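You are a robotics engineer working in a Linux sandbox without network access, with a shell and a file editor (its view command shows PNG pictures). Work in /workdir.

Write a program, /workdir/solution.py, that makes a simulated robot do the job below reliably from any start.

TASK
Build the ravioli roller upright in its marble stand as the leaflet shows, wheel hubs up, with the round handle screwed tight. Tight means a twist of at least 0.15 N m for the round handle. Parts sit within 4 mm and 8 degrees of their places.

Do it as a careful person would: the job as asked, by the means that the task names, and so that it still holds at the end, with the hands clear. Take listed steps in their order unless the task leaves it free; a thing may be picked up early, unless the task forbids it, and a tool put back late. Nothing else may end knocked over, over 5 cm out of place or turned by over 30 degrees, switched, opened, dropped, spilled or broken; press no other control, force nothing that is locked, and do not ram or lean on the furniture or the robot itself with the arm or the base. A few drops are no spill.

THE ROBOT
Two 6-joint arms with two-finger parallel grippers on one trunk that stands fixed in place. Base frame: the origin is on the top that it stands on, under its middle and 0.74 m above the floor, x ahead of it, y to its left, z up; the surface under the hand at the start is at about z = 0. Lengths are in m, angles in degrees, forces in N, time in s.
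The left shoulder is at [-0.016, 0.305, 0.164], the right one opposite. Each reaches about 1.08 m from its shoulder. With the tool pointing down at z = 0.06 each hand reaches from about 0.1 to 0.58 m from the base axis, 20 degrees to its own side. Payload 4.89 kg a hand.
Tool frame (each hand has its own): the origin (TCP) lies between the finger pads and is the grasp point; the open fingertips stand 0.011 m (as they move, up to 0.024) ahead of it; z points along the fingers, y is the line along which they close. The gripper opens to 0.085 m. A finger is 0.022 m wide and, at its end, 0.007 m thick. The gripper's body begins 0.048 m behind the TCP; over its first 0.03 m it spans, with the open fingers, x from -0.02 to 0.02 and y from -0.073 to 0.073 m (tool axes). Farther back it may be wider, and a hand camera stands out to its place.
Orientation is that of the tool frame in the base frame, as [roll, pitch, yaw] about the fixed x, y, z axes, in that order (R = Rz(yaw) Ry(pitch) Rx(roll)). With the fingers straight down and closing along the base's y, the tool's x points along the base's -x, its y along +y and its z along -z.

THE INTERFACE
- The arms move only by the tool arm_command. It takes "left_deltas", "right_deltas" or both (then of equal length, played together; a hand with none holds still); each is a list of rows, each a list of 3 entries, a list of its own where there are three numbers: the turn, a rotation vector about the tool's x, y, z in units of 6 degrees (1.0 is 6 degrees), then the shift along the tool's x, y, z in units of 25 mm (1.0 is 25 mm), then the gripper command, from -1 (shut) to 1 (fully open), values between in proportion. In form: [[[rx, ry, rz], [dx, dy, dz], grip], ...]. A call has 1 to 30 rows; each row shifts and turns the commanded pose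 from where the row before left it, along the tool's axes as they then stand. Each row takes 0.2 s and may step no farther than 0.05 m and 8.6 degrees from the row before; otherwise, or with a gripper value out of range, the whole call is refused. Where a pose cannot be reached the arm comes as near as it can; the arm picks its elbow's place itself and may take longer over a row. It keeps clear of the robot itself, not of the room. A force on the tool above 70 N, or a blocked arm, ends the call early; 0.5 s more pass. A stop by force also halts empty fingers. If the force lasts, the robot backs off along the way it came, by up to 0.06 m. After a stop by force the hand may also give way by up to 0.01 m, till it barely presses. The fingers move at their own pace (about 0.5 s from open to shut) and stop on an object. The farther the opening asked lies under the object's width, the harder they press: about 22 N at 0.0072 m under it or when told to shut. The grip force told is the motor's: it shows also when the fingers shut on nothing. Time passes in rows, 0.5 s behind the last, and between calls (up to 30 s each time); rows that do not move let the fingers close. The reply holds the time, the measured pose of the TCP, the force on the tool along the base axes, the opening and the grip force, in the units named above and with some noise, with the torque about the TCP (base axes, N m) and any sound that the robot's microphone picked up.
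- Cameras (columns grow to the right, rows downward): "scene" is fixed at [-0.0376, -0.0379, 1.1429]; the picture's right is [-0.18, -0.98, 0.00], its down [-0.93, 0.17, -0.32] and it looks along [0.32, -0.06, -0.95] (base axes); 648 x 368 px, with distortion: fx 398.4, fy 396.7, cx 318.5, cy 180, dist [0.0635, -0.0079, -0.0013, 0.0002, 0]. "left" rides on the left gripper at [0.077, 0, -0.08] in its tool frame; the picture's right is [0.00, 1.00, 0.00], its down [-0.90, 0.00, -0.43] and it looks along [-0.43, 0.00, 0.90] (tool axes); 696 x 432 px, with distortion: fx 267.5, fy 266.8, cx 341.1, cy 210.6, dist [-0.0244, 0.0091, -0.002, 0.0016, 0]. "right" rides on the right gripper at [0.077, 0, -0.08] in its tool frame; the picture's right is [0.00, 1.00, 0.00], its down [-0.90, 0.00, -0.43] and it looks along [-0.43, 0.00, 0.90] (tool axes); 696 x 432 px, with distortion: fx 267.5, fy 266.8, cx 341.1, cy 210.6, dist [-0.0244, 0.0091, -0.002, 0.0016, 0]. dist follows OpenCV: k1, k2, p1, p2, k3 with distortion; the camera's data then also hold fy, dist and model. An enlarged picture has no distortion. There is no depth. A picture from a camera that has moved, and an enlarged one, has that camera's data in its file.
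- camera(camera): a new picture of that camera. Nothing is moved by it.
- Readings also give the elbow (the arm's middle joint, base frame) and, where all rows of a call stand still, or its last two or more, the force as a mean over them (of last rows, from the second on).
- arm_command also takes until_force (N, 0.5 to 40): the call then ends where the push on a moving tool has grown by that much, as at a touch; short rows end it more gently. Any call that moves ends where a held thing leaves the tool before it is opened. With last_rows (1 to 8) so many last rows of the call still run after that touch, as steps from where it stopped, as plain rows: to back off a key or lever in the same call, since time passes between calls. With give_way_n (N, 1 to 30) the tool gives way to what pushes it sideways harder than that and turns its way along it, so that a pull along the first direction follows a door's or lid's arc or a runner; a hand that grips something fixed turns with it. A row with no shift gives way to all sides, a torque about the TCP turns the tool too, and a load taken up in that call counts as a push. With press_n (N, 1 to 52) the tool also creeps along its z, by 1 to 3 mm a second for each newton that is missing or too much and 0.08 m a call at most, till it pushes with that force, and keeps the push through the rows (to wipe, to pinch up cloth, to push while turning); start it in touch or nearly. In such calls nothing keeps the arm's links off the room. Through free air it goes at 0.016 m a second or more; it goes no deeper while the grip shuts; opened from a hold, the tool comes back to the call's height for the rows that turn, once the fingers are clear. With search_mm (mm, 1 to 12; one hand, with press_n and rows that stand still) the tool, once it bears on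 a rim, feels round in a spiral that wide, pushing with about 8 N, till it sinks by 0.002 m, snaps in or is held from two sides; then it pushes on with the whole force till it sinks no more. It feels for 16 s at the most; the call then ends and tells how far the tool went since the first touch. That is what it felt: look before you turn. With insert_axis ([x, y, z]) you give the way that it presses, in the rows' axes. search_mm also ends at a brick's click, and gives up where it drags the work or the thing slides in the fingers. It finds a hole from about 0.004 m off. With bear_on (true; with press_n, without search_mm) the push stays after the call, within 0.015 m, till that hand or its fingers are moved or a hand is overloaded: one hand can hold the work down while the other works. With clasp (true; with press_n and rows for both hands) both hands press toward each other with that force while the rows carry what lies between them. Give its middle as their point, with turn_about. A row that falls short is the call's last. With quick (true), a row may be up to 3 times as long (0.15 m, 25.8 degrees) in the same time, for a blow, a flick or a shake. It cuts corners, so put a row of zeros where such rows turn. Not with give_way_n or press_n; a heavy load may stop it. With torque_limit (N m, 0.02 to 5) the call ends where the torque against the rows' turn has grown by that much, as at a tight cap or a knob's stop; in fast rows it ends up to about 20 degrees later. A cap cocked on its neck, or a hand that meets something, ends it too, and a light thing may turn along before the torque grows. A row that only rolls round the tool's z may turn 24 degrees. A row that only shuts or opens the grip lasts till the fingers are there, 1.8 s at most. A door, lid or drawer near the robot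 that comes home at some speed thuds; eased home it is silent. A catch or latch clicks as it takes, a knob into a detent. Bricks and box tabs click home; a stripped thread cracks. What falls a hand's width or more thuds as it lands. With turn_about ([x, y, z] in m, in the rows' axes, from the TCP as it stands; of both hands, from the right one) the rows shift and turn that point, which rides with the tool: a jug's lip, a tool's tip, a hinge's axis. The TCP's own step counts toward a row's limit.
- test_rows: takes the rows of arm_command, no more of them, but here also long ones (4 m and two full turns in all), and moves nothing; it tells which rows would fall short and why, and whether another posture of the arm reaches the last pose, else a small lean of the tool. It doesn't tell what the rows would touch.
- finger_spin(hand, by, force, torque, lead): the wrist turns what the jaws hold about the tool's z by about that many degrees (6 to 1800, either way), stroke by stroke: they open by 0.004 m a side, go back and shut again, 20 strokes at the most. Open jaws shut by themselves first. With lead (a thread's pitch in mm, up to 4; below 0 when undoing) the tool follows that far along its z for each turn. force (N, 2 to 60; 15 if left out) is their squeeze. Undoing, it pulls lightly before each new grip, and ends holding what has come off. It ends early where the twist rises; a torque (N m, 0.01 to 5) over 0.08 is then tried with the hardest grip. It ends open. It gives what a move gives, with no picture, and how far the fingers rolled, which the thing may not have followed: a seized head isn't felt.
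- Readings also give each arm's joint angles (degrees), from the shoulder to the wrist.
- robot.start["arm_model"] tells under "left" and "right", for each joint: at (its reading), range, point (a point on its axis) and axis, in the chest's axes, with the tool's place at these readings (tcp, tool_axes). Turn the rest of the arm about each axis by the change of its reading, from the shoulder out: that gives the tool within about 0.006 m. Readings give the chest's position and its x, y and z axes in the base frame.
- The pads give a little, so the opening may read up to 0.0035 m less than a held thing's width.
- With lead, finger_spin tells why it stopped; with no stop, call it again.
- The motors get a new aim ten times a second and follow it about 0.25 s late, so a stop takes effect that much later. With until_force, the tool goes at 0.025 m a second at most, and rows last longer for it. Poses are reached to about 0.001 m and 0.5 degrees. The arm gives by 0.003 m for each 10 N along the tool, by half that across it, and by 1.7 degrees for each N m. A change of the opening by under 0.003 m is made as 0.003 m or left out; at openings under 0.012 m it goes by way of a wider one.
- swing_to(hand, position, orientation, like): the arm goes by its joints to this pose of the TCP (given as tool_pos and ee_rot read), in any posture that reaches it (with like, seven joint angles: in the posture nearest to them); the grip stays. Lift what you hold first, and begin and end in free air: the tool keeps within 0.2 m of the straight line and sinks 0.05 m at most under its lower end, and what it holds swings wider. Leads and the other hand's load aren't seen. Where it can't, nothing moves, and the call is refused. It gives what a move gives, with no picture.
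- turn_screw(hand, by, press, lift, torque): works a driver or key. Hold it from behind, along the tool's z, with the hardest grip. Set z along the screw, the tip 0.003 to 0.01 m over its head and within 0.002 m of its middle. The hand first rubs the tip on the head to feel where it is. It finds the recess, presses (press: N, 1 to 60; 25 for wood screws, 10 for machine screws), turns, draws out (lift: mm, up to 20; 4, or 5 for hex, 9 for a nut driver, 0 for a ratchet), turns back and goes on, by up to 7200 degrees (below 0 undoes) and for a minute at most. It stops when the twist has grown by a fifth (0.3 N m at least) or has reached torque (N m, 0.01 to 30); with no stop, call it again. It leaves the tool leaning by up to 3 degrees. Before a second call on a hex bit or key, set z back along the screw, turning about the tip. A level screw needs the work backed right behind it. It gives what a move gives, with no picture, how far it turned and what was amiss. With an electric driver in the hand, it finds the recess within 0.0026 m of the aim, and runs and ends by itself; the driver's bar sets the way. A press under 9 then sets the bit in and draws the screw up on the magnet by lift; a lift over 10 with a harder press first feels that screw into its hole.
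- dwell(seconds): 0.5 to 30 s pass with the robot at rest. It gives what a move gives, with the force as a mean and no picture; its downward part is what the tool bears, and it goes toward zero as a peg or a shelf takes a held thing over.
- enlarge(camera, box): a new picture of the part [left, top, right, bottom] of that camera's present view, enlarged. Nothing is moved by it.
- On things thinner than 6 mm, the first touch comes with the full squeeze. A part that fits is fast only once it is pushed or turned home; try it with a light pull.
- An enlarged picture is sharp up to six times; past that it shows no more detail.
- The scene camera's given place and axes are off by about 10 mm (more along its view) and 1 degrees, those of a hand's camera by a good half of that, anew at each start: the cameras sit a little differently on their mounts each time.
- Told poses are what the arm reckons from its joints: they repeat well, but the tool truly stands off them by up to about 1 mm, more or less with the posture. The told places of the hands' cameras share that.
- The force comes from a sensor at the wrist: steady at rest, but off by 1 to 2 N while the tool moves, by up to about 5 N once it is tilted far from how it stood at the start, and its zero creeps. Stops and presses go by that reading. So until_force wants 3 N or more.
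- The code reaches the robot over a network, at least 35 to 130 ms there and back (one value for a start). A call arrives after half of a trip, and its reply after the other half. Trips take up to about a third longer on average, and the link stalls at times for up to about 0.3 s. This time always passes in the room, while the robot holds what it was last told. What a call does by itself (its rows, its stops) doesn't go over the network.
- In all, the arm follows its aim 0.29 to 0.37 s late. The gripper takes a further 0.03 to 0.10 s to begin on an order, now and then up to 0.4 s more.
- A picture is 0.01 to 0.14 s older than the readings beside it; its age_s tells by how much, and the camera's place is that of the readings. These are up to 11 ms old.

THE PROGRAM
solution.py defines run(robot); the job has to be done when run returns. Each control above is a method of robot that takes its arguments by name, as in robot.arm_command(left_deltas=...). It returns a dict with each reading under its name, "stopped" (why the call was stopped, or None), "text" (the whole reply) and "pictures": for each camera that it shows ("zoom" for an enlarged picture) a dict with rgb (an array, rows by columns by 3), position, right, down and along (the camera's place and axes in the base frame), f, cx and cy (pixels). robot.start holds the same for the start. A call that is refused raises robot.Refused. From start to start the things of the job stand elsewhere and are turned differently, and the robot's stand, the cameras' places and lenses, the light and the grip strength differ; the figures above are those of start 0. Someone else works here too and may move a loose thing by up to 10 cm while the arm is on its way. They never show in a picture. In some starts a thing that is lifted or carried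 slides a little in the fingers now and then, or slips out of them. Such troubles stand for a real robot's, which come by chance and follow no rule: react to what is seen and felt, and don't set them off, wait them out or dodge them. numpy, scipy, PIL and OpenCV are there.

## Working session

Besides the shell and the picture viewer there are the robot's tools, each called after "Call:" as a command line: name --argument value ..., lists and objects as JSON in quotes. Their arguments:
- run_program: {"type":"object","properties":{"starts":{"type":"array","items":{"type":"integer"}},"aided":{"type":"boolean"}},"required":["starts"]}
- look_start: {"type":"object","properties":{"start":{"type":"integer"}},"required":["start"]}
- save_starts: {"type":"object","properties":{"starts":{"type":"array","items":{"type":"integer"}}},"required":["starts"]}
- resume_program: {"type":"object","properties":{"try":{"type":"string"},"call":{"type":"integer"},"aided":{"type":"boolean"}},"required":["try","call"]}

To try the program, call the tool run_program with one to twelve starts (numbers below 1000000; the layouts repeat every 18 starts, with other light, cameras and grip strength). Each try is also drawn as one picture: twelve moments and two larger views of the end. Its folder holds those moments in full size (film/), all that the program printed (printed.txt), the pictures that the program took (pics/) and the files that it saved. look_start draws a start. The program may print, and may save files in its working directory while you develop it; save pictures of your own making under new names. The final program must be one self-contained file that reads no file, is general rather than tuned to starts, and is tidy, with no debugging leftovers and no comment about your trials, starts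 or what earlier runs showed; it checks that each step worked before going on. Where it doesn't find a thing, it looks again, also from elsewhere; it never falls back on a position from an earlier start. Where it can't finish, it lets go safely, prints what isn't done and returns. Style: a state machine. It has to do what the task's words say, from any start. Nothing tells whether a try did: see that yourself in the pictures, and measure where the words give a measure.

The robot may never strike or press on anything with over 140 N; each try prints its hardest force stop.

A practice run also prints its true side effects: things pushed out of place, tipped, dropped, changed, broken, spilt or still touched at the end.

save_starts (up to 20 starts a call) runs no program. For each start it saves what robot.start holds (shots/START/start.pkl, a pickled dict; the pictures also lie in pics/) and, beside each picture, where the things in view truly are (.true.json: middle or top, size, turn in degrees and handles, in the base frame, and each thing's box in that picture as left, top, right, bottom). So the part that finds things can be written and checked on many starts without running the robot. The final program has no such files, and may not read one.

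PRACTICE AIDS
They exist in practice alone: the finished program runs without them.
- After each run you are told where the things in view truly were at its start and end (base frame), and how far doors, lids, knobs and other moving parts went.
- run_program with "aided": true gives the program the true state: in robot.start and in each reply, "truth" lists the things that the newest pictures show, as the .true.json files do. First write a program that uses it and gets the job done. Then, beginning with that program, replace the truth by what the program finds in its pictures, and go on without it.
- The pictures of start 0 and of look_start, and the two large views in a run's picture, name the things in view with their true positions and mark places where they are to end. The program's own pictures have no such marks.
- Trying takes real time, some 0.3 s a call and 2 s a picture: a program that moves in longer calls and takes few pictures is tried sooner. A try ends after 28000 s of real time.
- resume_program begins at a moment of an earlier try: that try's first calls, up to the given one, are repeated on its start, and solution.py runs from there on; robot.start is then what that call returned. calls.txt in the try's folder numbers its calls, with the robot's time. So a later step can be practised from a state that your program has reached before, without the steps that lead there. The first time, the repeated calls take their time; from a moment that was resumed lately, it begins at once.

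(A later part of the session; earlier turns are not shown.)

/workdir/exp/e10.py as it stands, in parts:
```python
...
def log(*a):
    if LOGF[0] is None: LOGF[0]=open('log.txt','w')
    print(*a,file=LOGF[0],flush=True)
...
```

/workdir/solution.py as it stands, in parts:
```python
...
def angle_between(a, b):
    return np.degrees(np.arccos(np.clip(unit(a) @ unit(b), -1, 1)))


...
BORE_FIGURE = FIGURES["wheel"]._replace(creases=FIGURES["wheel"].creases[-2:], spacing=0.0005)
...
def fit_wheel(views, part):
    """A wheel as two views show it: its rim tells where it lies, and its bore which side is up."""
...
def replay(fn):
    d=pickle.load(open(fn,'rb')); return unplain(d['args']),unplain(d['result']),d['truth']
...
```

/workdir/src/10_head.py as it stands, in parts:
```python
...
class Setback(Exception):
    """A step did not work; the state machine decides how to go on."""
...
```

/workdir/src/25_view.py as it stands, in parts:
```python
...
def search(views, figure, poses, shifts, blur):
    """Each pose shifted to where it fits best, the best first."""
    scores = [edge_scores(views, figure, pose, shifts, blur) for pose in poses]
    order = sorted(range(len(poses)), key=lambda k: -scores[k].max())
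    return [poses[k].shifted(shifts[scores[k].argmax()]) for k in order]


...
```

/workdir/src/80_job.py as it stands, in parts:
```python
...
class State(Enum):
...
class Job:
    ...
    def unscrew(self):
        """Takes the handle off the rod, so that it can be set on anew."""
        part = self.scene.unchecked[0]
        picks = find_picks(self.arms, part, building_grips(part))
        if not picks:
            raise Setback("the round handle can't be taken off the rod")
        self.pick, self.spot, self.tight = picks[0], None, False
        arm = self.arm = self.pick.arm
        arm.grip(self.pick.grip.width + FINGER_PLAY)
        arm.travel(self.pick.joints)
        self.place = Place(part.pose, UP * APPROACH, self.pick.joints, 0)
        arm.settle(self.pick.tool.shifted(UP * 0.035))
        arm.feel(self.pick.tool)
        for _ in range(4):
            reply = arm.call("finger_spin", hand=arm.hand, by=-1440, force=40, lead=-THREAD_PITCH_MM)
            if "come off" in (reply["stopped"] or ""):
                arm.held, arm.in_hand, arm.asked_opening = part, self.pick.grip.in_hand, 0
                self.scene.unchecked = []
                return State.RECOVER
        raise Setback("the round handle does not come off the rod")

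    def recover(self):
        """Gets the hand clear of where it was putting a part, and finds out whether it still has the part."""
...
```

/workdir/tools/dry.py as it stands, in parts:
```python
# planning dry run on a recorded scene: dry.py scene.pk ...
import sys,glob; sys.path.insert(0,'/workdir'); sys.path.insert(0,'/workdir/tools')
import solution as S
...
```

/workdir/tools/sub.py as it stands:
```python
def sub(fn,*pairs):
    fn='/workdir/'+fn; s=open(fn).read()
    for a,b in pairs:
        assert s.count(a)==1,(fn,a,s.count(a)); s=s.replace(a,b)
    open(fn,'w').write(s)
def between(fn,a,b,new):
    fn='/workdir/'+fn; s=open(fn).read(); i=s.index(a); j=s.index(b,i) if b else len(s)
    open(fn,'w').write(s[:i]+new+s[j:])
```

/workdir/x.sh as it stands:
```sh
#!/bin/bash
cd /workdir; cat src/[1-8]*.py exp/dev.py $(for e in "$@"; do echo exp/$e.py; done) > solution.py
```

```bash
cd /workdir && cat runs/022_start5/log.txt | cut -c1-200; grep -A12 -m1 finger_spin runs/022_start5/calls.log | cut -c1-220
```

```text
== raise_hands t=811 rec=0 built=10
== check_seat t=837 rec=0 built=10
    locate_on_rod [-1.3, 0.3, 0.5]
    locate_on_rod [-0.5, 0.1, 1.5]
    locate_on_rod [1.1, 0.3, 0.7]
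== unscrew t=860 rec=3 built=10
    feel z 317.5 left [-0.1, -0.4, 0.2] F [-1.0, -0.0, -0.0] open 37.6 
    spin -870.0 None z 320.6
    spin -540.0 the grip shut on nothing z 323.1
    spin 0.0 the jaws are shut, and hold nothing z 323.1
    spin 0.0 the jaws are shut, and hold nothing z 323.1
   !! Setback the round handle does not come off the rod
== recover t=1011 rec=3 built=10
== check_seat t=1015 rec=3 built=10
    locate_on_rod None
    locate_on_rod None
    locate_on_rod None
== survey t=1029 rec=6 built=10
    [58.0, 285.0, 13.0] handle err [-0.8, 1.8, -0.0] tilt 90/90
    clutter [[458.0, -103.0, 12.0], [442.0, -103.0, 12.0]]
== choose t=1036 rec=9 built=10
    left handle [58.0, 285.0, 13.0] lean 50 cost 1.3 spot [336.0, -159.0, 12.0]
== approach t=1036 rec=9 built=10
    left handle err [-0.6, 0.4, -0.0] tilt 90/90 [58.0, 283.0, 13.0] lean 50 cost 1.3 spot [336.0, -159.0, 12.0]
== grasp t=1050 rec=10 built=10
    feel z 28.2 left [0.5, 0.5, -1.0] F [-0.0, 0.0, -1.0] open 38.0 
== set_down t=1064 rec=10 built=10
    held moved [0.5, 0.1, -0.4] turn [-0.0, -0.2, -0.0] handle err [-0.1, 0.6, -0.4] tilt 0/0
    feel z 64.9 left [-0.2, -0.1, 4.1] F [2.0, -0.0, -0.0] open 25.6 stopped in row 9 (left hand): 
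== choose t=1078 rec=11 built=10
    right handle [336.0, -159.0, 47.0] lean 0 cost 0.5 spot None
== approach t=1078 rec=11 built=10
    right handle err [0.2, 0.3, -0.0] tilt 0/0 [335.0, -159.0, 47.0] lean 0 cost 0.5 spot None
== grasp t=1089 rec=13 built=10
    feel z 76.4 left [0.8, -0.1, 0.8] F [-0.0, 1.0, -1.0] open 38.4 
== thread t=1105 rec=13 built=10
    held moved [-0.6, 0.1, 0.6] turn [-0.2, 0.0, 0.0] handle err [-0.4, 0.8, -0.0] tilt 0/0
    locate_tip [0.0, 0.3, 0.0]
    feel z 324.0 left [0.3, -0.7, 4.8] F [-0.0, 1.0, -0.0] open 25.6 stopped in row 5 (right hand):
== tighten t=1115 rec=15 built=10
    spin 1050.0 None z 321.4
    spin 389.0 the twist at the wrist rose to the torque asked for z 320.5
== check_seat t=1230 rec=15 built=10
    locate_on_rod [1.4, 0.5, 0.7]
== finish t=1238 rec=16 built=11
== recover t=1238 rec=16 built=11
end t=1246
945.6 left finger_spin 0 p [297.0, 100.4, 320.6] F [-0.1, -0.2, -1.0] T [0.01, -0.01, 0.0] open 38.4 grip 0.2  
1006.7 left finger_spin 0 p [297.1, 101.3, 323.1] F [0.0, -0.2, -0.1] T [-0.01, 0.01, -0.01] open 0.0 grip 34.2 the grip shut on nothing ['heard: thud, thud']
1008.9 left finger_spin 0 p [297.1, 101.3, 323.1] F [-0.1, 0.0, -0.1] T [-0.04, -0.01, -0.01] open 0.0 grip 33.9 the jaws are shut, and hold nothing 
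1011.1 left finger_spin 0 p [297.1, 101.3, 323.1] F [-0.2, 0.0, -0.1] T [-0.03, -0.02, -0.01] open 0.0 grip 34.7 the jaws are shut, and hold nothing 
1012.3 left arm_command 1 p [297.1, 101.3, 323.1] F [-0.1, -0.1, -0.1] T [-0.02, 0.0, -0.01] open 38.0 grip 0.1  
1013.2 left arm_command 1 p [297.1, 101.3, 323.1] F [-0.1, 0.1, -0.2] T [-0.04, 0.01, -0.01] open 38.0 grip 0.1  
1015.1 left arm_command 5 p [296.6, 101.5, 383.7] F [-0.4, 1.1, -1.2] T [-0.19, -0.06, -0.03] open 38.0 grip 0.0  
1018.5 left arm_command 13 p [386.2, 100.8, 340.6] F [1.3, 0.9, -1.2] T [-0.09, 0.26, 0.07] open 38.0 grip 0.1  
1019.4 left arm_command 1 p [386.4, 100.6, 330.4] F [1.9, -0.8, -0.6] T [0.02, 0.17, -0.13] open 38.0 grip 0.0  
1020.5 left arm_command 1 p [386.4, 100.6, 330.3] F [1.7, -0.9, -0.4] T [0.02, 0.13, -0.14] open 85.3 grip 0.0  
1024.1 left arm_command 13 p [294.5, 8.1, 331.3] F [-0.7, 1.6, -2.3] T [0.15, -0.06, -0.14] open 85.3 grip 0.1  
1025.1 left arm_command 1 p [294.3, 8.6, 331.4] F [-0.6, 1.7, -2.3] T [0.15, -0.07, -0.13] open 85.3 grip 0.0  
1027.8 left arm_command 9 p [373.9, 54.5, 330.7] F [1.3, 0.2, -1.7] T [0.03, 0.25, 0.07] open 85.3 grip 0.1  
```

```bash
cd /workdir && python - <<'E'
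import sys; sys.path.insert(0,'/workdir/tools')
from sub import *
sub('src/80_job.py',('''                return State.RECOVER
        raise Setback("the round handle does not come off the rod")''','''                return State.RECOVER
            if reply["stopped"]:
                break
        raise Setback("the round handle did not come off the rod in the fingers")'''))
E
cat > tools/brief.py <<'E'
# short account of logged runs: brief.py runs/0NN_*
import sys,re,os
for d in sys.argv[1:]:
    L=open(d+'/log.txt').read().split('\n'); ev=[]; st=''
    for l in L:
        if l.startswith('=='): st=l[3:]
        elif '!!' in l or 'WRONG' in l or 'None' in l and 'locate' in l or l.startswith('   cpu'): ev.append('   [%s] %s'%(st,l.strip()[:110]))
    C=open(d+'/calls.log').read().split('\n')
    snd=[c.split()[0]+':'+c[c.index("['"):][2:-2].replace('heard: ','') for c in C if "['" in c]
    F=[(max(abs(float(x)) for x in re.search(r'F \[(.*?)\]',c).group(1).split(',')),c.split()[0]) for c in C if ' F [' in c]
    print(os.path.basename(d),L[-2][:20],'set_downs',sum(l.startswith('== set_down') for l in L),'maxF',max(F),'sounds',snd)
    for e in ev[:14]: print(e)
E
./x.sh e10
```

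```text
(no output)
```

Call:
run_program --starts '[8,9,10,12,14,15]' --aided true

```text
start 8: the program ran to its end; ended at 760 s after 445 calls; force stops 0; side effects: none; picture: runs/023_start8/film.png
truly, at the start (base frame, m): marble stand middle [0.295, 0.05, 0.032], turned -90.0 degrees; axle middle [0.45, -0.07, 0.023], turned 84.0 degrees; fluted wheel middle [0.126, 0.0, 0.007], turned -169.0 degrees; long spacer middle [0.168, -0.134, 0.015], turned 9.0 degrees; fluted wheel middle [0.223, 0.269, 0.019], turned -73.0 degrees; short spacer middle [0.211, -0.081, 0.02], turned -37.0 degrees; fluted wheel middle [0.311, 0.179, 0.019], turned 65.0 degrees; short spacer middle [0.287, -0.094, 0.02], turned -173.0 degrees; fluted wheel middle [0.419, 0.305, 0.019], turned -132.0 degrees; long spacer middle [0.499, -0.109, 0.027], turned 103.0 degrees; fluted wheel middle [0.462, 0.207, 0.019], turned -67.0 degrees; round handle middle [0.404, -0.199, 0.025], turned -124.0 degrees; ravioli roller leaflet middle [0.625, 0.272, 0.133], turned -88.0 degrees; green t-shirt middle [0.633, -0.091, 0.032], its own corners (two of the hem, then the upper outer ends) [[0.554, -0.095, 0.001], [0.626, -0.087, 0.001], [0.682, -0.189, 0.001], [0.578, -0.014, 0.001]], the middle of its top edge [0.717, -0.113, 0.005], 21% lying open; ravioli roller board middle [0.355, 0.05, 0.012], turned -90.0 degrees; red tea towel middle [0.46, -0.473, 0.02], its own corners [[0.569, -0.397, 0.001], [0.516, -0.496, 0.001], [0.513, -0.508, 0.013], [0.373, -0.435, 0.006]], 22% lying open
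truly, at the end (base frame, m): marble stand middle [0.295, 0.05, 0.032], turned -90.0 degrees; axle middle [0.295, 0.049, 0.144], turned 180.0 degrees; fluted wheel middle [0.295, 0.049, 0.203], turned -139.0 degrees; long spacer middle [0.294, 0.05, 0.124], turned 18.0 degrees; fluted wheel middle [0.295, 0.05, 0.102], turned -4.0 degrees; short spacer middle [0.295, 0.049, 0.189], turned -42.0 degrees; fluted wheel middle [0.295, 0.049, 0.145], turned 75.0 degrees; short spacer middle [0.295, 0.049, 0.16], turned 180.0 degrees; fluted wheel middle [0.295, 0.05, 0.174], turned -153.0 degrees; long spacer middle [0.295, 0.05, 0.225], turned 161.0 degrees; fluted wheel middle [0.295, 0.05, 0.246], turned -17.0 degrees; round handle middle [0.295, 0.049, 0.29], turned 63.0 degrees
The roller is built and tight.

start 9: the program ran to its end; ended at 708 s after 429 calls; force stops 0; side effects: none; picture: runs/023_start9/film.png
truly, at the start (base frame, m): marble stand middle [0.295, -0.1, 0.032], turned -90.0 degrees; axle middle [0.45, -0.22, 0.023], turned 83.0 degrees; fluted wheel middle [0.128, -0.126, 0.007], turned 104.0 degrees; long spacer middle [0.176, -0.267, 0.012], turned -92.0 degrees; fluted wheel middle [0.237, 0.114, 0.019], turned -81.0 degrees; short spacer middle [0.263, -0.216, 0.02], turned -162.0 degrees; fluted wheel middle [0.331, 0.068, 0.019], turned -56.0 degrees; short spacer middle [0.393, -0.113, 0.02], turned -154.0 degrees; fluted wheel middle [0.33, 0.154, 0.019], turned -39.0 degrees; long spacer middle [0.394, -0.247, 0.027], turned 34.0 degrees; fluted wheel middle [0.47, -0.002, 0.019], turned 65.0 degrees; round handle middle [0.36, -0.355, 0.047], turned -90.0 degrees; ravioli roller leaflet middle [0.63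, 0.15, 0.133], turned -90.0 degrees; red tea towel middle [0.46, -0.623, 0.02], its own corners [[0.569, -0.547, 0.001], [0.517, -0.646, 0.001], [0.513, -0.658, 0.013], [0.374, -0.585, 0.006]], 22% lying open; green t-shirt middle [0.633, -0.24, 0.032], its own corners (two of the hem, then the upper outer ends) [[0.554, -0.245, 0.001], [0.626, -0.236, 0.001], [0.682, -0.339, 0.001], [0.578, -0.164, 0.001]], the middle of its top edge [0.717, -0.263, 0.005], 21% lying open; ravioli roller board middle [0.355, -0.1, 0.012], turned -90.0 degrees
truly, at the end (base frame, m): marble stand middle [0.295, -0.1, 0.032], turned -90.0 degrees; axle middle [0.295, -0.099, 0.144], turned -180.0 degrees; fluted wheel middle [0.295, -0.099, 0.246], turned 132.0 degrees; long spacer middle [0.295, -0.099, 0.225], turned 12.0 degrees; fluted wheel middle [0.295, -0.1, 0.102], turned -14.0 degrees; short spacer middle [0.295, -0.099, 0.16], turned -172.0 degrees; fluted wheel middle [0.295, -0.099, 0.174], turned -25.0 degrees; short spacer middle [0.295, -0.099, 0.189], turned -121.0 degrees; fluted wheel middle [0.295, -0.099, 0.145], turned -10.0 degrees; long spacer middle [0.295, -0.1, 0.124], turned 23.0 degrees; fluted wheel middle [0.295, -0.1, 0.203], turned 25.0 degrees; round handle middle [0.295, -0.099, 0.289], turned 20.0 degrees
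The roller is built and tight.

start 10: the program ran to its end; ended at 776 s after 465 calls; force stops 0; side effects: none; picture: runs/023_start10/film.png
truly, at the start (base frame, m): marble stand middle [0.302, -0.005, 0.032], turned -178.0 degrees; axle middle [0.45, -0.17, 0.023], turned 84.0 degrees; fluted wheel middle [0.078, -0.065, 0.007], turned 175.0 degrees; long spacer middle [0.23, -0.253, 0.027], turned 69.0 degrees; fluted wheel middle [0.255, 0.161, 0.019], turned -73.0 degrees; short spacer middle [0.165, -0.248, 0.008], turned 46.0 degrees; fluted wheel middle [0.331, 0.118, 0.019], turned -56.0 degrees; short spacer middle [0.473, -0.012, 0.02], turned -101.0 degrees; fluted wheel middle [0.33, 0.204, 0.019], turned -39.0 degrees; long spacer middle [0.41, -0.07, 0.027], turned -61.0 degrees; fluted wheel middle [0.428, 0.095, 0.019], turned -5.0 degrees; round handle middle [0.267, -0.302, 0.025], turned 63.0 degrees; ravioli roller leaflet middle [0.63, 0.2, 0.133], turned -90.0 degrees; green t-shirt middle [0.633, -0.191, 0.032], its own corners (two of the hem, then the upper outer ends) [[0.554, -0.195, 0.001], [0.626, -0.187, 0.001], [0.682, -0.289, 0.001], [0.578, -0.114, 0.001]], the middle of its top edge [0.717, -0.213, 0.005], 21% lying open; red tea towel middle [0.46, -0.573, 0.02], its own corners [[0.569, -0.497, 0.001], [0.516, -0.596, 0.001], [0.513, -0.608, 0.013], [0.373, -0.535, 0.006]], 22% lying open; ravioli roller board middle [0.355, -0.05, 0.012], turned -90.0 degrees
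truly, at the end (base frame, m): marble stand middle [0.302, -0.005, 0.032], turned -178.0 degrees; axle middle [0.302, -0.005, 0.144], turned -178.0 degrees; fluted wheel middle [0.302, -0.004, 0.203], turned -161.0 degrees; long spacer middle [0.303, -0.004, 0.124], turned 3.0 degrees; fluted wheel middle [0.302, -0.005, 0.102], turned -47.0 degrees; fluted wheel middle [0.302, -0.005, 0.174], turned -47.0 degrees; short spacer middle [0.302, -0.004, 0.189], turned -161.0 degrees; fluted wheel middle [0.302, -0.004, 0.145], turned -8.0 degrees; long spacer middle [0.302, -0.005, 0.225], turned -39.0 degrees; fluted wheel middle [0.302, -0.004, 0.246], turned 28.0 degrees; round handle middle [0.302, -0.005, 0.289], turned -113.0 degrees
The roller is built and tight.

start 12: the program ran to its end; ended at 913 s after 547 calls; force stops 0; side effects: none; picture: runs/023_start12/film.png
truly, at the start (base frame, m): marble stand middle [0.195, 0.0, 0.032], turned -90.0 degrees; axle middle [0.35, -0.12, 0.023], turned 83.0 degrees; fluted wheel middle [0.035, 0.182, 0.007], turned 1.0 degrees; long spacer middle [0.128, -0.168, 0.027], turned -109.0 degrees; fluted wheel middle [0.155, 0.211, 0.019], turned -73.0 degrees; short spacer middle [0.081, -0.123, 0.012], turned 100.0 degrees; fluted wheel middle [0.345, 0.209, 0.019], turned -100.0 degrees; short spacer middle [0.312, -0.028, 0.02], turned -171.0 degrees; fluted wheel middle [0.23, 0.254, 0.019], turned -39.0 degrees; long spacer middle [0.402, -0.069, 0.027], turned 161.0 degrees; fluted wheel middle [0.33, 0.082, 0.019], turned -53.0 degrees; round handle middle [0.083, -0.207, 0.019], turned 115.0 degrees; ravioli roller leaflet middle [0.523, 0.227, 0.133], turned -91.0 degrees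; green t-shirt middle [0.533, -0.141, 0.032], its own corners (two of the hem, then the upper outer ends) [[0.454, -0.145, 0.001], [0.526, -0.137, 0.001], [0.582, -0.239, 0.001], [0.478, -0.064, 0.001]], the middle of its top edge [0.617, -0.163, 0.005], 21% lying open
truly, at the end (base frame, m): marble stand middle [0.195, 0.0, 0.032], turned -90.0 degrees; axle middle [0.195, 0.0, 0.144], turned -179.0 degrees; fluted wheel middle [0.195, 0.0, 0.246], turned 43.0 degrees; long spacer middle [0.195, 0.001, 0.124], turned -149.0 degrees; fluted wheel middle [0.194, 0.001, 0.145], turned -12.0 degrees; fluted wheel middle [0.194, 0.0, 0.174], turned -53.0 degrees; fluted wheel middle [0.195, 0.0, 0.102], turned -4.0 degrees; long spacer middle [0.195, 0.0, 0.225], turned -137.0 degrees; fluted wheel middle [0.194, 0.0, 0.203], turned -53.0 degrees; round handle middle [0.195, 0.0, 0.29], turned -92.0 degrees
Setback: the left arm did not get where it was sent (stopped in row 5 (left hand): the held thing left the tool; the commanded pose is now the measured one)
Setback: the left arm did not get where it was sent (stopped in row 5 (left hand): the held thing left the tool; the commanded pose is now the measured one)
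Setback: the left arm did not get where it was sent (stopped in row 10 (left hand): the held thing left the tool; the commanded pose is now the measured one)
The roller is built and tight.

start 14: the program ran to its end; ended at 924 s after 517 calls; force stops 0; side effects: none; picture: runs/023_start14/film.png
truly, at the start (base frame, m): marble stand middle [0.195, -0.05, 0.032], turned -90.0 degrees; axle middle [0.35, -0.17, 0.023], turned 83.0 degrees; fluted wheel middle [0.112, 0.093, 0.019], turned 103.0 degrees; long spacer middle [0.061, -0.217, 0.015], turned 129.0 degrees; fluted wheel middle [0.101, 0.206, 0.018], turned -157.0 degrees; short spacer middle [0.119, -0.217, 0.02], turned 115.0 degrees; fluted wheel middle [0.22, 0.179, 0.019], turned 118.0 degrees; short spacer middle [0.397, -0.014, 0.02], turned -8.0 degrees; fluted wheel middle [0.334, 0.181, 0.019], turned -80.0 degrees; long spacer middle [0.245, -0.262, 0.027], turned 77.0 degrees; fluted wheel middle [0.359, 0.093, 0.019], turned 122.0 degrees; red tea towel middle [0.36, -0.573, 0.02], its own corners [[0.469, -0.497, 0.001], [0.417, -0.596, 0.001], [0.413, -0.608, 0.013], [0.274, -0.535, 0.006]], 22% lying open; ravioli roller leaflet middle [0.53, 0.2, 0.133], turned -90.0 degrees; ravioli roller board middle [0.255, -0.05, 0.012], turned -90.0 degrees; green t-shirt middle [0.533, -0.19, 0.032], its own corners (two of the hem, then the upper outer ends) [[0.454, -0.195, 0.001], [0.526, -0.186, 0.001], [0.582, -0.289, 0.001], [0.478, -0.114, 0.001]], the middle of its top edge [0.617, -0.213, 0.005], 21% lying open
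truly, at the end (base frame, m): marble stand middle [0.195, -0.05, 0.032], turned -90.0 degrees; axle middle [0.195, -0.05, 0.144], turned -179.0 degrees; fluted wheel middle [0.195, -0.05, 0.203], turned 139.0 degrees; long spacer middle [0.195, -0.049, 0.225], turned 110.0 degrees; fluted wheel middle [0.195, -0.049, 0.246], turned -107.0 degrees; fluted wheel middle [0.195, -0.05, 0.102], turned 179.0 degrees; short spacer middle [0.196, -0.05, 0.189], turned -86.0 degrees; fluted wheel middle [0.195, -0.05, 0.145], turned 13.0 degrees; long spacer middle [0.196, -0.05, 0.124], turned 30.0 degrees; fluted wheel middle [0.195, -0.049, 0.174], turned 164.0 degrees; round handle middle [0.195, -0.05, 0.289], turned -80.0 degrees
Setback: the left arm did not get where it was sent (stopped in row 5 (left hand): the held thing left the tool; the commanded pose is now the measured one)
The roller is built and tight.

start 15: the program ran to its end; ended at 798 s after 485 calls; force stops 0; side effects: none; picture: runs/023_start15/film.png
truly, at the start (base frame, m): marble stand middle [0.245, 0.0, 0.032], turned -90.0 degrees; axle middle [0.4, -0.12, 0.023], turned 83.0 degrees; fluted wheel middle [0.104, 0.119, 0.007], turned 65.0 degrees; long spacer middle [0.136, -0.03, 0.015], turned 63.0 degrees; fluted wheel middle [0.157, 0.237, 0.019], turned -117.0 degrees; short spacer middle [0.211, -0.119, 0.02], turned 68.0 degrees; fluted wheel middle [0.341, 0.158, 0.019], turned 46.0 degrees; short spacer middle [0.354, -0.011, 0.02], turned -85.0 degrees; fluted wheel middle [0.28, 0.254, 0.019], turned -39.0 degrees; long spacer middle [0.35, -0.165, 0.027], turned 60.0 degrees; fluted wheel middle [0.421, 0.067, 0.019], turned 34.0 degrees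; round handle middle [0.167, -0.214, 0.025], turned 59.0 degrees; ravioli roller leaflet middle [0.577, 0.246, 0.133], turned -90.0 degrees; green t-shirt middle [0.583, -0.141, 0.032], its own corners (two of the hem, then the upper outer ends) [[0.504, -0.145, 0.001], [0.576, -0.137, 0.001], [0.632, -0.239, 0.001], [0.528, -0.064, 0.001]], the middle of its top edge [0.667, -0.163, 0.005], 21% lying open; ravioli roller board middle [0.305, 0.0, 0.012], turned -90.0 degrees
truly, at the end (base frame, m): marble stand middle [0.245, 0.0, 0.032], turned -90.0 degrees; fluted wheel middle [0.245, 0.0, 0.203], turned 54.0 degrees; long spacer middle [0.245, 0.0, 0.225], turned 92.0 degrees; fluted wheel middle [0.245, 0.0, 0.102], turned -49.0 degrees; fluted wheel middle [0.245, 0.0, 0.174], turned 25.0 degrees; fluted wheel middle [0.244, 0.0, 0.145], turned -5.0 degrees; fluted wheel middle [0.245, 0.0, 0.246], turned 61.0 degrees; round handle middle [0.245, 0.0, 0.29], turned -37.0 degrees
Setback: the left arm did not get where it was sent (stopped in row 1 (left hand): the held thing left the tool; the commanded pose is now the measured one)
The roller is built and tight.
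```

```bash
cd /workdir; python tools/brief.py runs/023_*; cat > /tmp/f.py <<'E'
import sys,glob; sys.path.insert(0,'/workdir')
import solution as S
from solution import *
L=[]; f0=S.edge_scores
def es(v,fig,*a):
    r=f0(v,fig,*a)
    if fig is BORE_FIGURE: L.append(r.max())
    return r
S.edge_scores=es
o=[]
for f in sys.argv[1:]:
    a,r,T=replay(f); L.clear(); r=fit_wheel(*a); o.append('%.2f/%.2f(%d)'%(*L,angle_between(a[0][0].camera.p-r.middle,a[0][-1].camera.p-r.middle)))
print(' '.join(o))
E
cp /tmp/f.py tools/sides.py; python tools/sides.py runs/023_*/rec/*fit_wheel.pkl
```

```text
023_start10 end t=776 set_downs 1 maxF (4.0, '466.9') sounds []
   [survey t=86 rec=2 built=0] cpu 21
023_start12 end t=913 set_downs 1 maxF (4.8, '618.6') sounds ['300.1:thud', '661.7:thud']
   [survey t=86 rec=2 built=0] cpu 22
   [thread t=298 rec=29 built=3] !! Setback the left arm did not get where it was sent (stopped in row 5 (left hand): the held thing left the t
   [grasp t=508 rec=47 built=7] !! Setback the left arm did not get where it was sent (stopped in row 5 (left hand): the held thing left the t
   [thread t=654 rec=58 built=9] !! Setback the left arm did not get where it was sent (stopped in row 10 (left hand): the held thing left the 
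023_start14 end t=924 set_downs 3 maxF (7.8, '172.8') sounds ['413.5:thud']
   [survey t=90 rec=2 built=0] cpu 23
   [survey t=90 rec=2 built=0] [153.0, -292.0, 25.0] handle WRONG short spacer err [33.9, -74.8, 5.0] tilt 90/0
   [thread t=411 rec=36 built=5] !! Setback the left arm did not get where it was sent (stopped in row 5 (left hand): the held thing left the t
   [survey t=414 rec=36 built=5] [153.0, -292.0, 25.0] handle WRONG long spacer err [91.9, -74.8, 10.0] tilt 90/0
023_start15 end t=798 set_downs 2 maxF (3.9, '181.3') sounds []
   [survey t=85 rec=2 built=0] cpu 20
   [thread t=540 rec=51 built=9] !! Setback the left arm did not get where it was sent (stopped in row 1 (left hand): the held thing left the t
023_start8 end t=760 set_downs 1 maxF (4.0, '304.4') sounds []
   [survey t=86 rec=2 built=0] cpu 19
023_start9 end t=708 set_downs 0 maxF (2.9, '187.5') sounds []
   [survey t=83 rec=2 built=0] cpu 21
0.90/0.32(19) 0.91/0.27(19) 0.90/0.31(19) 0.72/0.41(19) 0.90/0.29(18) 0.91/0.22(17) 0.91/0.23(17) 0.90/0.22(17) 0.91/0.21(17) 0.90/0.28(18) 0.90/0.20(18) 0.90/0.27(18) 0.90/0.23(17) 0.91/0.17(16) 0.90/0.24(18) 0.89/0.25(17) 0.90/0.20(17) 0.89/0.18(20) 0.90/0.17(21) 0.90/0.32(19) 0.91/0.30(18) 0.90/0.29(19) 0.63/0.38(18) 0.90/0.41(19) 0.90/0.32(19) 0.91/0.20(17) 0.90/0.23(17) 0.90/0.24(17) 0.80/0.33(17) 0.90/0.23(17) 0.90/0.27(19) 0.90/0.35(19) 0.90/0.27(19) 0.90/0.24(18) 0.87/0.36(19)
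```

Call:
run_program --starts '[0,1,2,3,13,16,17]' --aided true

```text
start 0: the program ran to its end; ended at 904 s after 563 calls; force stops 0; side effects: none; picture: runs/024_start0/film.png
truly, at the start (base frame, m): marble stand middle [0.245, -0.1, 0.032], turned -90.0 degrees; axle middle [0.4, -0.22, 0.023], turned 83.0 degrees; fluted wheel middle [0.089, -0.125, 0.007], turned -3.0 degrees; long spacer middle [0.12, -0.242, 0.012], turned 95.0 degrees; fluted wheel middle [0.17, 0.123, 0.019], turned 64.0 degrees; short spacer middle [0.184, -0.217, 0.02], turned -36.0 degrees; fluted wheel middle [0.281, 0.068, 0.019], turned -56.0 degrees; short spacer middle [0.445, -0.077, 0.02], turned -111.0 degrees; fluted wheel middle [0.386, 0.148, 0.019], turned 70.0 degrees; long spacer middle [0.439, -0.159, 0.027], turned 17.0 degrees; fluted wheel middle [0.406, 0.051, 0.019], turned 107.0 degrees; ravioli roller leaflet middle [0.573, 0.179, 0.133], turned -92.0 degrees; ravioli roller board middle [0.305, -0.1, 0.012], turned -90.0 degrees; green t-shirt middle [0.583, -0.24, 0.032], its own corners (two of the hem, then the upper outer ends) [[0.504, -0.245, 0.001], [0.576, -0.236, 0.001], [0.632, -0.339, 0.001], [0.528, -0.164, 0.001]], the middle of its top edge [0.667, -0.263, 0.005], 21% lying open; red tea towel middle [0.41, -0.623, 0.02], its own corners [[0.519, -0.547, 0.001], [0.467, -0.646, 0.001], [0.463, -0.658, 0.013], [0.324, -0.585, 0.006]], 22% lying open
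truly, at the end (base frame, m): marble stand middle [0.245, -0.1, 0.032], turned -90.0 degrees; axle middle [0.245, -0.1, 0.144], turned 180.0 degrees; fluted wheel middle [0.245, -0.1, 0.246], turned 35.0 degrees; long spacer middle [0.245, -0.1, 0.225], turned -51.0 degrees; fluted wheel middle [0.245, -0.099, 0.102], turned 111.0 degrees; fluted wheel middle [0.246, -0.1, 0.145], turned -23.0 degrees; short spacer middle [0.245, -0.1, 0.189], turned 155.0 degrees; fluted wheel middle [0.245, -0.101, 0.174], turned 32.0 degrees; long spacer middle [0.245, -0.1, 0.124], turned -51.0 degrees; fluted wheel middle [0.245, -0.1, 0.203], turned 170.0 degrees; round handle middle [0.245, -0.1, 0.29], turned -27.0 degrees
Setback: the left arm did not get where it was sent (stopped in row 5 (left hand): the held thing left the tool; the commanded pose is now the measured one)
Setback: the left arm did not get where it was sent (stopped in row 9 (left hand): the held thing left the tool; the commanded pose is now the measured one)
The roller is built and tight.

start 1: the program ran to its end; ended at 739 s after 440 calls; force stops 0; side effects: none; picture: runs/024_start1/film.png
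truly, at the start (base frame, m): marble stand middle [0.295, 0.05, 0.032], turned -90.0 degrees; axle middle [0.45, -0.07, 0.023], turned 83.0 degrees; fluted wheel middle [0.201, 0.192, 0.017], turned -75.0 degrees; long spacer middle [0.222, -0.082, 0.027], turned -16.0 degrees; fluted wheel middle [0.235, 0.307, 0.019], turned 32.0 degrees; short spacer middle [0.187, -0.031, 0.008], turned 179.0 degrees; fluted wheel middle [0.331, 0.218, 0.019], turned -56.0 degrees; short spacer middle [0.514, -0.098, 0.012], turned -90.0 degrees; fluted wheel middle [0.33, 0.304, 0.019], turned -39.0 degrees; long spacer middle [0.29, -0.177, 0.027], turned 151.0 degrees; fluted wheel middle [0.437, 0.239, 0.019], turned -70.0 degrees; round handle middle [0.36, -0.205, 0.047], turned -90.0 degrees; ravioli roller leaflet middle [0.63, 0.3, 0.133], turned -90.0 degrees; green t-shirt middle [0.633, -0.091, 0.032], its own corners (two of the hem, then the upper outer ends) [[0.554, -0.095, 0.001], [0.626, -0.087, 0.001], [0.682, -0.189, 0.001], [0.578, -0.014, 0.001]], the middle of its top edge [0.717, -0.113, 0.005], 21% lying open; red tea towel middle [0.46, -0.473, 0.02], its own corners [[0.569, -0.397, 0.001], [0.516, -0.496, 0.001], [0.513, -0.508, 0.013], [0.373, -0.435, 0.006]], 22% lying open
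truly, at the end (base frame, m): marble stand middle [0.295, 0.05, 0.032], turned -90.0 degrees; axle middle [0.295, 0.05, 0.144], turned -180.0 degrees; fluted wheel middle [0.295, 0.05, 0.246], turned -40.0 degrees; long spacer middle [0.294, 0.05, 0.124], turned -14.0 degrees; fluted wheel middle [0.295, 0.05, 0.102], turned 87.0 degrees; short spacer middle [0.295, 0.049, 0.189], turned 166.0 degrees; fluted wheel middle [0.295, 0.049, 0.174], turned -35.0 degrees; short spacer middle [0.295, 0.049, 0.16], turned -132.0 degrees; fluted wheel middle [0.295, 0.049, 0.145], turned -18.0 degrees; long spacer middle [0.295, 0.05, 0.225], turned 82.0 degrees; fluted wheel middle [0.295, 0.05, 0.203], turned -56.0 degrees; round handle middle [0.295, 0.05, 0.289], turned -49.0 degrees
The roller is built and tight.

start 2: the program ran to its end; ended at 775 s after 437 calls; force stops 0; side effects: none; picture: runs/024_start2/film.png
truly, at the start (base frame, m): marble stand middle [0.27, 0.021, 0.032], turned 74.0 degrees; axle middle [0.406, -0.119, 0.023], turned 84.0 degrees; fluted wheel middle [0.15, -0.168, 0.015], turned 119.0 degrees; long spacer middle [0.115, -0.026, 0.015], turned 36.0 degrees; fluted wheel middle [0.16, 0.238, 0.017], turned 86.0 degrees; short spacer middle [0.126, -0.087, 0.008], turned -77.0 degrees; fluted wheel middle [0.388, 0.162, 0.019], turned -134.0 degrees; short spacer middle [0.314, -0.109, 0.02], turned 69.0 degrees; fluted wheel middle [0.292, 0.257, 0.019], turned -40.0 degrees; long spacer middle [0.359, -0.104, 0.027], turned -16.0 degrees; fluted wheel middle [0.413, 0.06, 0.019], turned -17.0 degrees; round handle middle [0.25, -0.242, 0.025], turned 37.0 degrees; ravioli roller leaflet middle [0.58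, 0.25, 0.133], turned -90.0 degrees; green t-shirt middle [0.583, -0.141, 0.032], its own corners (two of the hem, then the upper outer ends) [[0.504, -0.145, 0.001], [0.576, -0.137, 0.001], [0.632, -0.239, 0.001], [0.528, -0.064, 0.001]], the middle of its top edge [0.667, -0.163, 0.005], 21% lying open; ravioli roller board middle [0.313, 0.003, 0.012], turned -91.0 degrees
truly, at the end (base frame, m): marble stand middle [0.27, 0.021, 0.032], turned 74.0 degrees; axle middle [0.271, 0.021, 0.144], turned -106.0 degrees; fluted wheel middle [0.27, 0.021, 0.203], turned 92.0 degrees; long spacer middle [0.271, 0.021, 0.225], turned 66.0 degrees; fluted wheel middle [0.271, 0.021, 0.246], turned 120.0 degrees; fluted wheel middle [0.271, 0.021, 0.174], turned -115.0 degrees; short spacer middle [0.271, 0.021, 0.16], turned 61.0 degrees; fluted wheel middle [0.27, 0.021, 0.102], turned -10.0 degrees; long spacer middle [0.271, 0.021, 0.124], turned -12.0 degrees; fluted wheel middle [0.271, 0.022, 0.145], turned 18.0 degrees; round handle middle [0.271, 0.021, 0.289], turned 106.0 degrees
The roller is built and tight.

start 3: the program ran to its end; ended at 732 s after 444 calls; force stops 0; side effects: none; picture: runs/024_start3/film.png
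truly, at the start (base frame, m): marble stand middle [0.245, 0.0, 0.032], turned -90.0 degrees; axle middle [0.4, -0.12, 0.023], turned 83.0 degrees; fluted wheel middle [0.126, -0.084, 0.007], turned 98.0 degrees; long spacer middle [0.12, 0.073, 0.015], turned -177.0 degrees; fluted wheel middle [0.152, 0.215, 0.018], turned -19.0 degrees; short spacer middle [0.178, -0.167, 0.02], turned -32.0 degrees; fluted wheel middle [0.304, 0.152, 0.019], turned -146.0 degrees; short spacer middle [0.446, 0.079, 0.02], turned -59.0 degrees; fluted wheel middle [0.28, 0.254, 0.019], turned -39.0 degrees; long spacer middle [0.375, 0.103, 0.027], turned -162.0 degrees; fluted wheel middle [0.406, 0.197, 0.019], turned -75.0 degrees; round handle middle [0.225, -0.225, 0.025], turned 87.0 degrees; ravioli roller leaflet middle [0.58, 0.25, 0.133], turned -90.0 degrees; green t-shirt middle [0.583, -0.141, 0.032], its own corners (two of the hem, then the upper outer ends) [[0.504, -0.145, 0.001], [0.576, -0.137, 0.001], [0.632, -0.239, 0.001], [0.528, -0.064, 0.001]], the middle of its top edge [0.667, -0.163, 0.005], 21% lying open; ravioli roller board middle [0.305, 0.0, 0.012], turned -90.0 degrees
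truly, at the end (base frame, m): marble stand middle [0.245, 0.0, 0.032], turned -90.0 degrees; axle middle [0.245, 0.0, 0.144], turned 178.0 degrees; fluted wheel middle [0.245, 0.001, 0.203], turned 107.0 degrees; long spacer middle [0.245, 0.001, 0.225], turned 171.0 degrees; fluted wheel middle [0.245, 0.001, 0.246], turned 9.0 degrees; fluted wheel middle [0.244, 0.001, 0.145], turned -126.0 degrees; short spacer middle [0.244, 0.0, 0.189], turned -143.0 degrees; fluted wheel middle [0.246, 0.0, 0.102], turned -6.0 degrees; long spacer middle [0.245, 0.0, 0.124], turned -154.0 degrees; fluted wheel middle [0.245, 0.0, 0.174], turned -31.0 degrees; round handle middle [0.245, 0.0, 0.289], turned -55.0 degrees
The roller is built and tight.

start 13: the program ran to its end; ended at 765 s after 433 calls; force stops 0; side effects: none; picture: runs/024_start13/film.png
truly, at the start (base frame, m): marble stand middle [0.245, -0.1, 0.032], turned -90.0 degrees; axle middle [0.4, -0.22, 0.023], turned 83.0 degrees; fluted wheel middle [0.205, 0.025, 0.019], turned -90.0 degrees; fluted wheel middle [0.188, 0.154, 0.019], turned 133.0 degrees; fluted wheel middle [0.281, 0.068, 0.019], turned -56.0 degrees; short spacer middle [0.362, -0.271, 0.02], turned -88.0 degrees; fluted wheel middle [0.374, 0.131, 0.019], turned -65.0 degrees; long spacer middle [0.344, -0.116, 0.027], turned 81.0 degrees; fluted wheel middle [0.375, 0.018, 0.019], turned 168.0 degrees; round handle middle [0.31, -0.355, 0.047], turned -90.0 degrees; ravioli roller leaflet middle [0.58, 0.15, 0.133], turned -90.0 degrees; green t-shirt middle [0.583, -0.241, 0.032], its own corners (two of the hem, then the upper outer ends) [[0.504, -0.245, 0.001], [0.576, -0.237, 0.001], [0.632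, -0.339, 0.001], [0.528, -0.164, 0.001]], the middle of its top edge [0.667, -0.263, 0.005], 21% lying open; ravioli roller board middle [0.305, -0.1, 0.012], turned -90.0 degrees; red tea towel middle [0.41, -0.623, 0.02], its own corners [[0.519, -0.547, 0.001], [0.466, -0.646, 0.001], [0.463, -0.658, 0.013], [0.323, -0.585, 0.006]], 22% lying open
truly, at the end (base frame, m): marble stand middle [0.245, -0.1, 0.032], turned -90.0 degrees; axle middle [0.245, -0.1, 0.144], turned -180.0 degrees; fluted wheel middle [0.246, -0.1, 0.174], turned -106.0 degrees; long spacer middle [0.246, -0.1, 0.124], turned -7.0 degrees; fluted wheel middle [0.245, -0.101, 0.102], turned 171.0 degrees; fluted wheel middle [0.246, -0.1, 0.145], turned -46.0 degrees; short spacer middle [0.245, -0.1, 0.189], turned -67.0 degrees; fluted wheel middle [0.246, -0.101, 0.203], turned -14.0 degrees; long spacer middle [0.245, -0.1, 0.225], turned 104.0 degrees; fluted wheel middle [0.245, -0.1, 0.246], turned -140.0 degrees; round handle middle [0.245, -0.1, 0.29], turned -88.0 degrees
The roller is built and tight.

start 16: the program ran to its end; ended at 912 s after 547 calls; force stops 0; side effects: none; picture: runs/024_start16/film.png
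truly, at the start (base frame, m): marble stand middle [0.316, 0.057, 0.032], turned 117.0 degrees; axle middle [0.45, -0.12, 0.023], turned 86.0 degrees; fluted wheel middle [0.143, 0.18, 0.007], turned -15.0 degrees; long spacer middle [0.283, -0.091, 0.027], turned 92.0 degrees; fluted wheel middle [0.255, 0.211, 0.019], turned -73.0 degrees; short spacer middle [0.181, -0.062, 0.012], turned 84.0 degrees; fluted wheel middle [0.445, 0.209, 0.019], turned -179.0 degrees; short spacer middle [0.328, -0.069, 0.02], turned 18.0 degrees; fluted wheel middle [0.33, 0.254, 0.019], turned -39.0 degrees; long spacer middle [0.379, -0.136, 0.027], turned 92.0 degrees; fluted wheel middle [0.461, 0.099, 0.019], turned -172.0 degrees; round handle middle [0.338, -0.233, 0.025], turned 176.0 degrees; ravioli roller leaflet middle [0.622, 0.214, 0.133], turned -91.0 degrees; green t-shirt middle [0.633, -0.141, 0.032], its own corners (two of the hem, then the upper outer ends) [[0.554, -0.145, 0.001], [0.626, -0.137, 0.001], [0.682, -0.239, 0.001], [0.578, -0.064, 0.001]], the middle of its top edge [0.717, -0.163, 0.005], 21% lying open; red tea towel middle [0.46, -0.523, 0.02], its own corners [[0.569, -0.447, 0.001], [0.516, -0.546, 0.001], [0.513, -0.558, 0.013], [0.373, -0.485, 0.006]], 22% lying open; ravioli roller board middle [0.355, 0.0, 0.012], turned -90.0 degrees
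truly, at the end (base frame, m): marble stand middle [0.316, 0.057, 0.032], turned 117.0 degrees; axle middle [0.316, 0.057, 0.144], turned -151.0 degrees; fluted wheel middle [0.316, 0.057, 0.102], turned -41.0 degrees; long spacer middle [0.316, 0.057, 0.225], turned 70.0 degrees; fluted wheel middle [0.316, 0.057, 0.203], turned -58.0 degrees; short spacer middle [0.316, 0.058, 0.189], turned -28.0 degrees; fluted wheel middle [0.315, 0.057, 0.174], turned 150.0 degrees; short spacer middle [0.316, 0.057, 0.16], turned 11.0 degrees; fluted wheel middle [0.316, 0.057, 0.145], turned -5.0 degrees; long spacer middle [0.315, 0.057, 0.124], turned 71.0 degrees; fluted wheel middle [0.316, 0.057, 0.246], turned -177.0 degrees; round handle middle [0.316, 0.057, 0.289], turned -109.0 degrees
Setback: the left arm did not get where it was sent (stopped in row 6 (left hand): the held thing left the tool; the commanded pose is now the measured one)
Setback: the right arm did not get where it was sent (stopped in row 2 (right hand): the held thing left the tool; the commanded pose is now the measured one)
Setback: the fluted wheel did not go in
Setback: the fingers did not close on the round handle
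Setback: the round handle is not where it was
The roller is built and tight.

start 17: the program ran to its end; ended at 867 s after 540 calls; force stops 0; side effects: none; picture: runs/024_start17/film.png
truly, at the start (base frame, m): marble stand middle [0.195, -0.05, 0.032], turned -90.0 degrees; axle middle [0.35, -0.17, 0.023], turned 83.0 degrees; long spacer middle [0.123, -0.168, 0.027], turned -118.0 degrees; fluted wheel middle [0.231, 0.118, 0.019], turned -56.0 degrees; short spacer middle [0.279, -0.25, 0.02], turned -152.0 degrees; fluted wheel middle [0.357, 0.187, 0.019], turned -89.0 degrees; long spacer middle [0.261, -0.163, 0.027], turned -112.0 degrees; fluted wheel middle [0.313, 0.031, 0.019], turned -180.0 degrees; round handle middle [0.29, -0.304, 0.025], turned -117.0 degrees; ravioli roller leaflet middle [0.525, 0.199, 0.133], turned -91.0 degrees; green t-shirt middle [0.533, -0.19, 0.032], its own corners (two of the hem, then the upper outer ends) [[0.454, -0.195, 0.001], [0.526, -0.186, 0.001], [0.582, -0.289, 0.001], [0.478, -0.114, 0.001]], the middle of its top edge [0.617, -0.213, 0.005], 21% lying open; red tea towel middle [0.36, -0.573, 0.02], its own corners [[0.469, -0.497, 0.001], [0.417, -0.596, 0.001], [0.413, -0.608, 0.013], [0.274, -0.535, 0.006]], 22% lying open; ravioli roller board middle [0.255, -0.05, 0.012], turned -90.0 degrees
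truly, at the end (base frame, m): marble stand middle [0.195, -0.05, 0.032], turned -90.0 degrees; axle middle [0.195, -0.05, 0.144], turned -179.0 degrees; fluted wheel middle [0.196, -0.05, 0.174], turned 152.0 degrees; long spacer middle [0.196, -0.05, 0.225], turned -125.0 degrees; fluted wheel middle [0.196, -0.051, 0.102], turned 93.0 degrees; fluted wheel middle [0.195, -0.05, 0.145], turned -13.0 degrees; fluted wheel middle [0.196, -0.05, 0.203], turned -29.0 degrees; fluted wheel middle [0.196, -0.05, 0.246], turned -170.0 degrees; round handle middle [0.195, -0.05, 0.289], turned -98.0 degrees
Setback: the left arm did not get where it was sent (stopped in row 6 (left hand): the held thing left the tool; the commanded pose is now the measured one)
Setback: the left arm did not get where it was sent (stopped in row 5 (left hand): the held thing left the tool; the commanded pose is now the measured one)
Setback: the short spacer is not where it was
Setback: the round handle is not where it was
Setback: the round handle is not where it was
The roller is built and tight.
```

```bash
cd /workdir; python tools/brief.py runs/024_* | grep -v "cpu 2[0-9]\|cpu 1[0-9]" | cut -c1-170;  python tools/sides.py runs/024_*/rec/*fit_wheel.pkl | tr ' ' '\n' | grep -v "^0.[89]" | tr '\n' ' '
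```

```text
024_start0 end t=904 set_downs 3 maxF (5.5, '477.1') sounds ['733.0:thud']
   [survey t=85 rec=2 built=0] [184.0, -355.0, 25.0] handle WRONG long spacer err [64.3, -113.1, 13.0] tilt 90/90
   [grasp t=683 rec=62 built=10] !! Setback the left arm did not get where it was sent (stopped in row 5 (left hand): the held thing left the t
   [survey t=696 rec=62 built=10] [323.0, 141.0, 47.0] handle WRONG fluted wheel err [78.2, 240.0, -56.0] tilt 0/0
   [thread t=731 rec=66 built=10] !! Setback the left arm did not get where it was sent (stopped in row 9 (left hand): the held thing left the t
   [survey t=734 rec=66 built=10] [339.0, 2.0, 47.0] handle WRONG fluted wheel err [93.8, 101.0, -56.0] tilt 0/0
024_start1 end t=739 set_downs 0 maxF (6.0, '152.2') sounds []
024_start13 end t=765 set_downs 0 maxF (4.9, '173.5') sounds []
   [survey t=88 rec=2 built=0] [124.0, -59.0, 15.0] long WRONG fluted wheel err [-80.7, -84.0, -4.0] tilt 0/0
   [survey t=88 rec=2 built=0] [216.0, -249.0, 20.0] short WRONG round handle err [-93.6, 106.4, -27.0] tilt 0/0
024_start16 end t=912 set_downs 1 maxF (4.3, '153.7') sounds []
   [grasp t=378 rec=38 built=5] !! Setback the left arm did not get where it was sent (stopped in row 6 (left hand): the held thing left the t
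   [thread t=609 rec=56 built=9] !! Setback the right arm did not get where it was sent (stopped in row 2 (right hand): the held thing left the
   [thread t=643 rec=60 built=9] !! Setback the fluted wheel did not go in
   [grasp t=686 rec=67 built=10] !! Setback the fingers did not close on the round handle
   [approach t=703 rec=67 built=10] !! Setback the round handle is not where it was
024_start17 end t=867 set_downs 1 maxF (6.0, '404.8') sounds ['331.3:thud']
   [survey t=85 rec=2 built=0] [348.0, -58.0, 24.0] short WRONG fluted wheel err [35.3, -89.4, 5.5] tilt 90/0
   [survey t=85 rec=2 built=0] [77.0, -113.0, 8.0] short WRONG long spacer err [-46.5, 55.1, -19.0] tilt 0/0
   [grasp t=180 rec=24 built=1] !! Setback the left arm did not get where it was sent (stopped in row 6 (left hand): the held thing left the t
   [survey t=195 rec=24 built=1] [348.0, -58.0, 24.0] short WRONG fluted wheel err [35.3, -89.4, 5.5] tilt 90/0
   [survey t=195 rec=24 built=1] [77.0, -113.0, 8.0] short WRONG long spacer err [-46.5, 55.1, -19.0] tilt 0/0
   [thread t=329 rec=36 built=3] !! Setback the left arm did not get where it was sent (stopped in row 5 (left hand): the held thing left the t
   [survey t=332 rec=36 built=3] [348.0, -58.0, 24.0] short WRONG fluted wheel err [35.3, -89.4, 5.5] tilt 90/0
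   [survey t=332 rec=36 built=3] [77.0, -113.0, 8.0] short WRONG long spacer err [-46.5, 55.1, -19.0] tilt 0/0
   [approach t=390 rec=43 built=4] !! Setback the short spacer is not where it was
   [approach t=649 rec=66 built=10] !! Setback the round handle is not where it was
   [approach t=665 rec=69 built=10] !! Setback the round handle is not where it was
024_start2 end t=775 set_downs 1 maxF (7.3, '151.3') sounds []
024_start3 end t=732 set_downs 1 maxF (3.3, '246.5') sounds []
```

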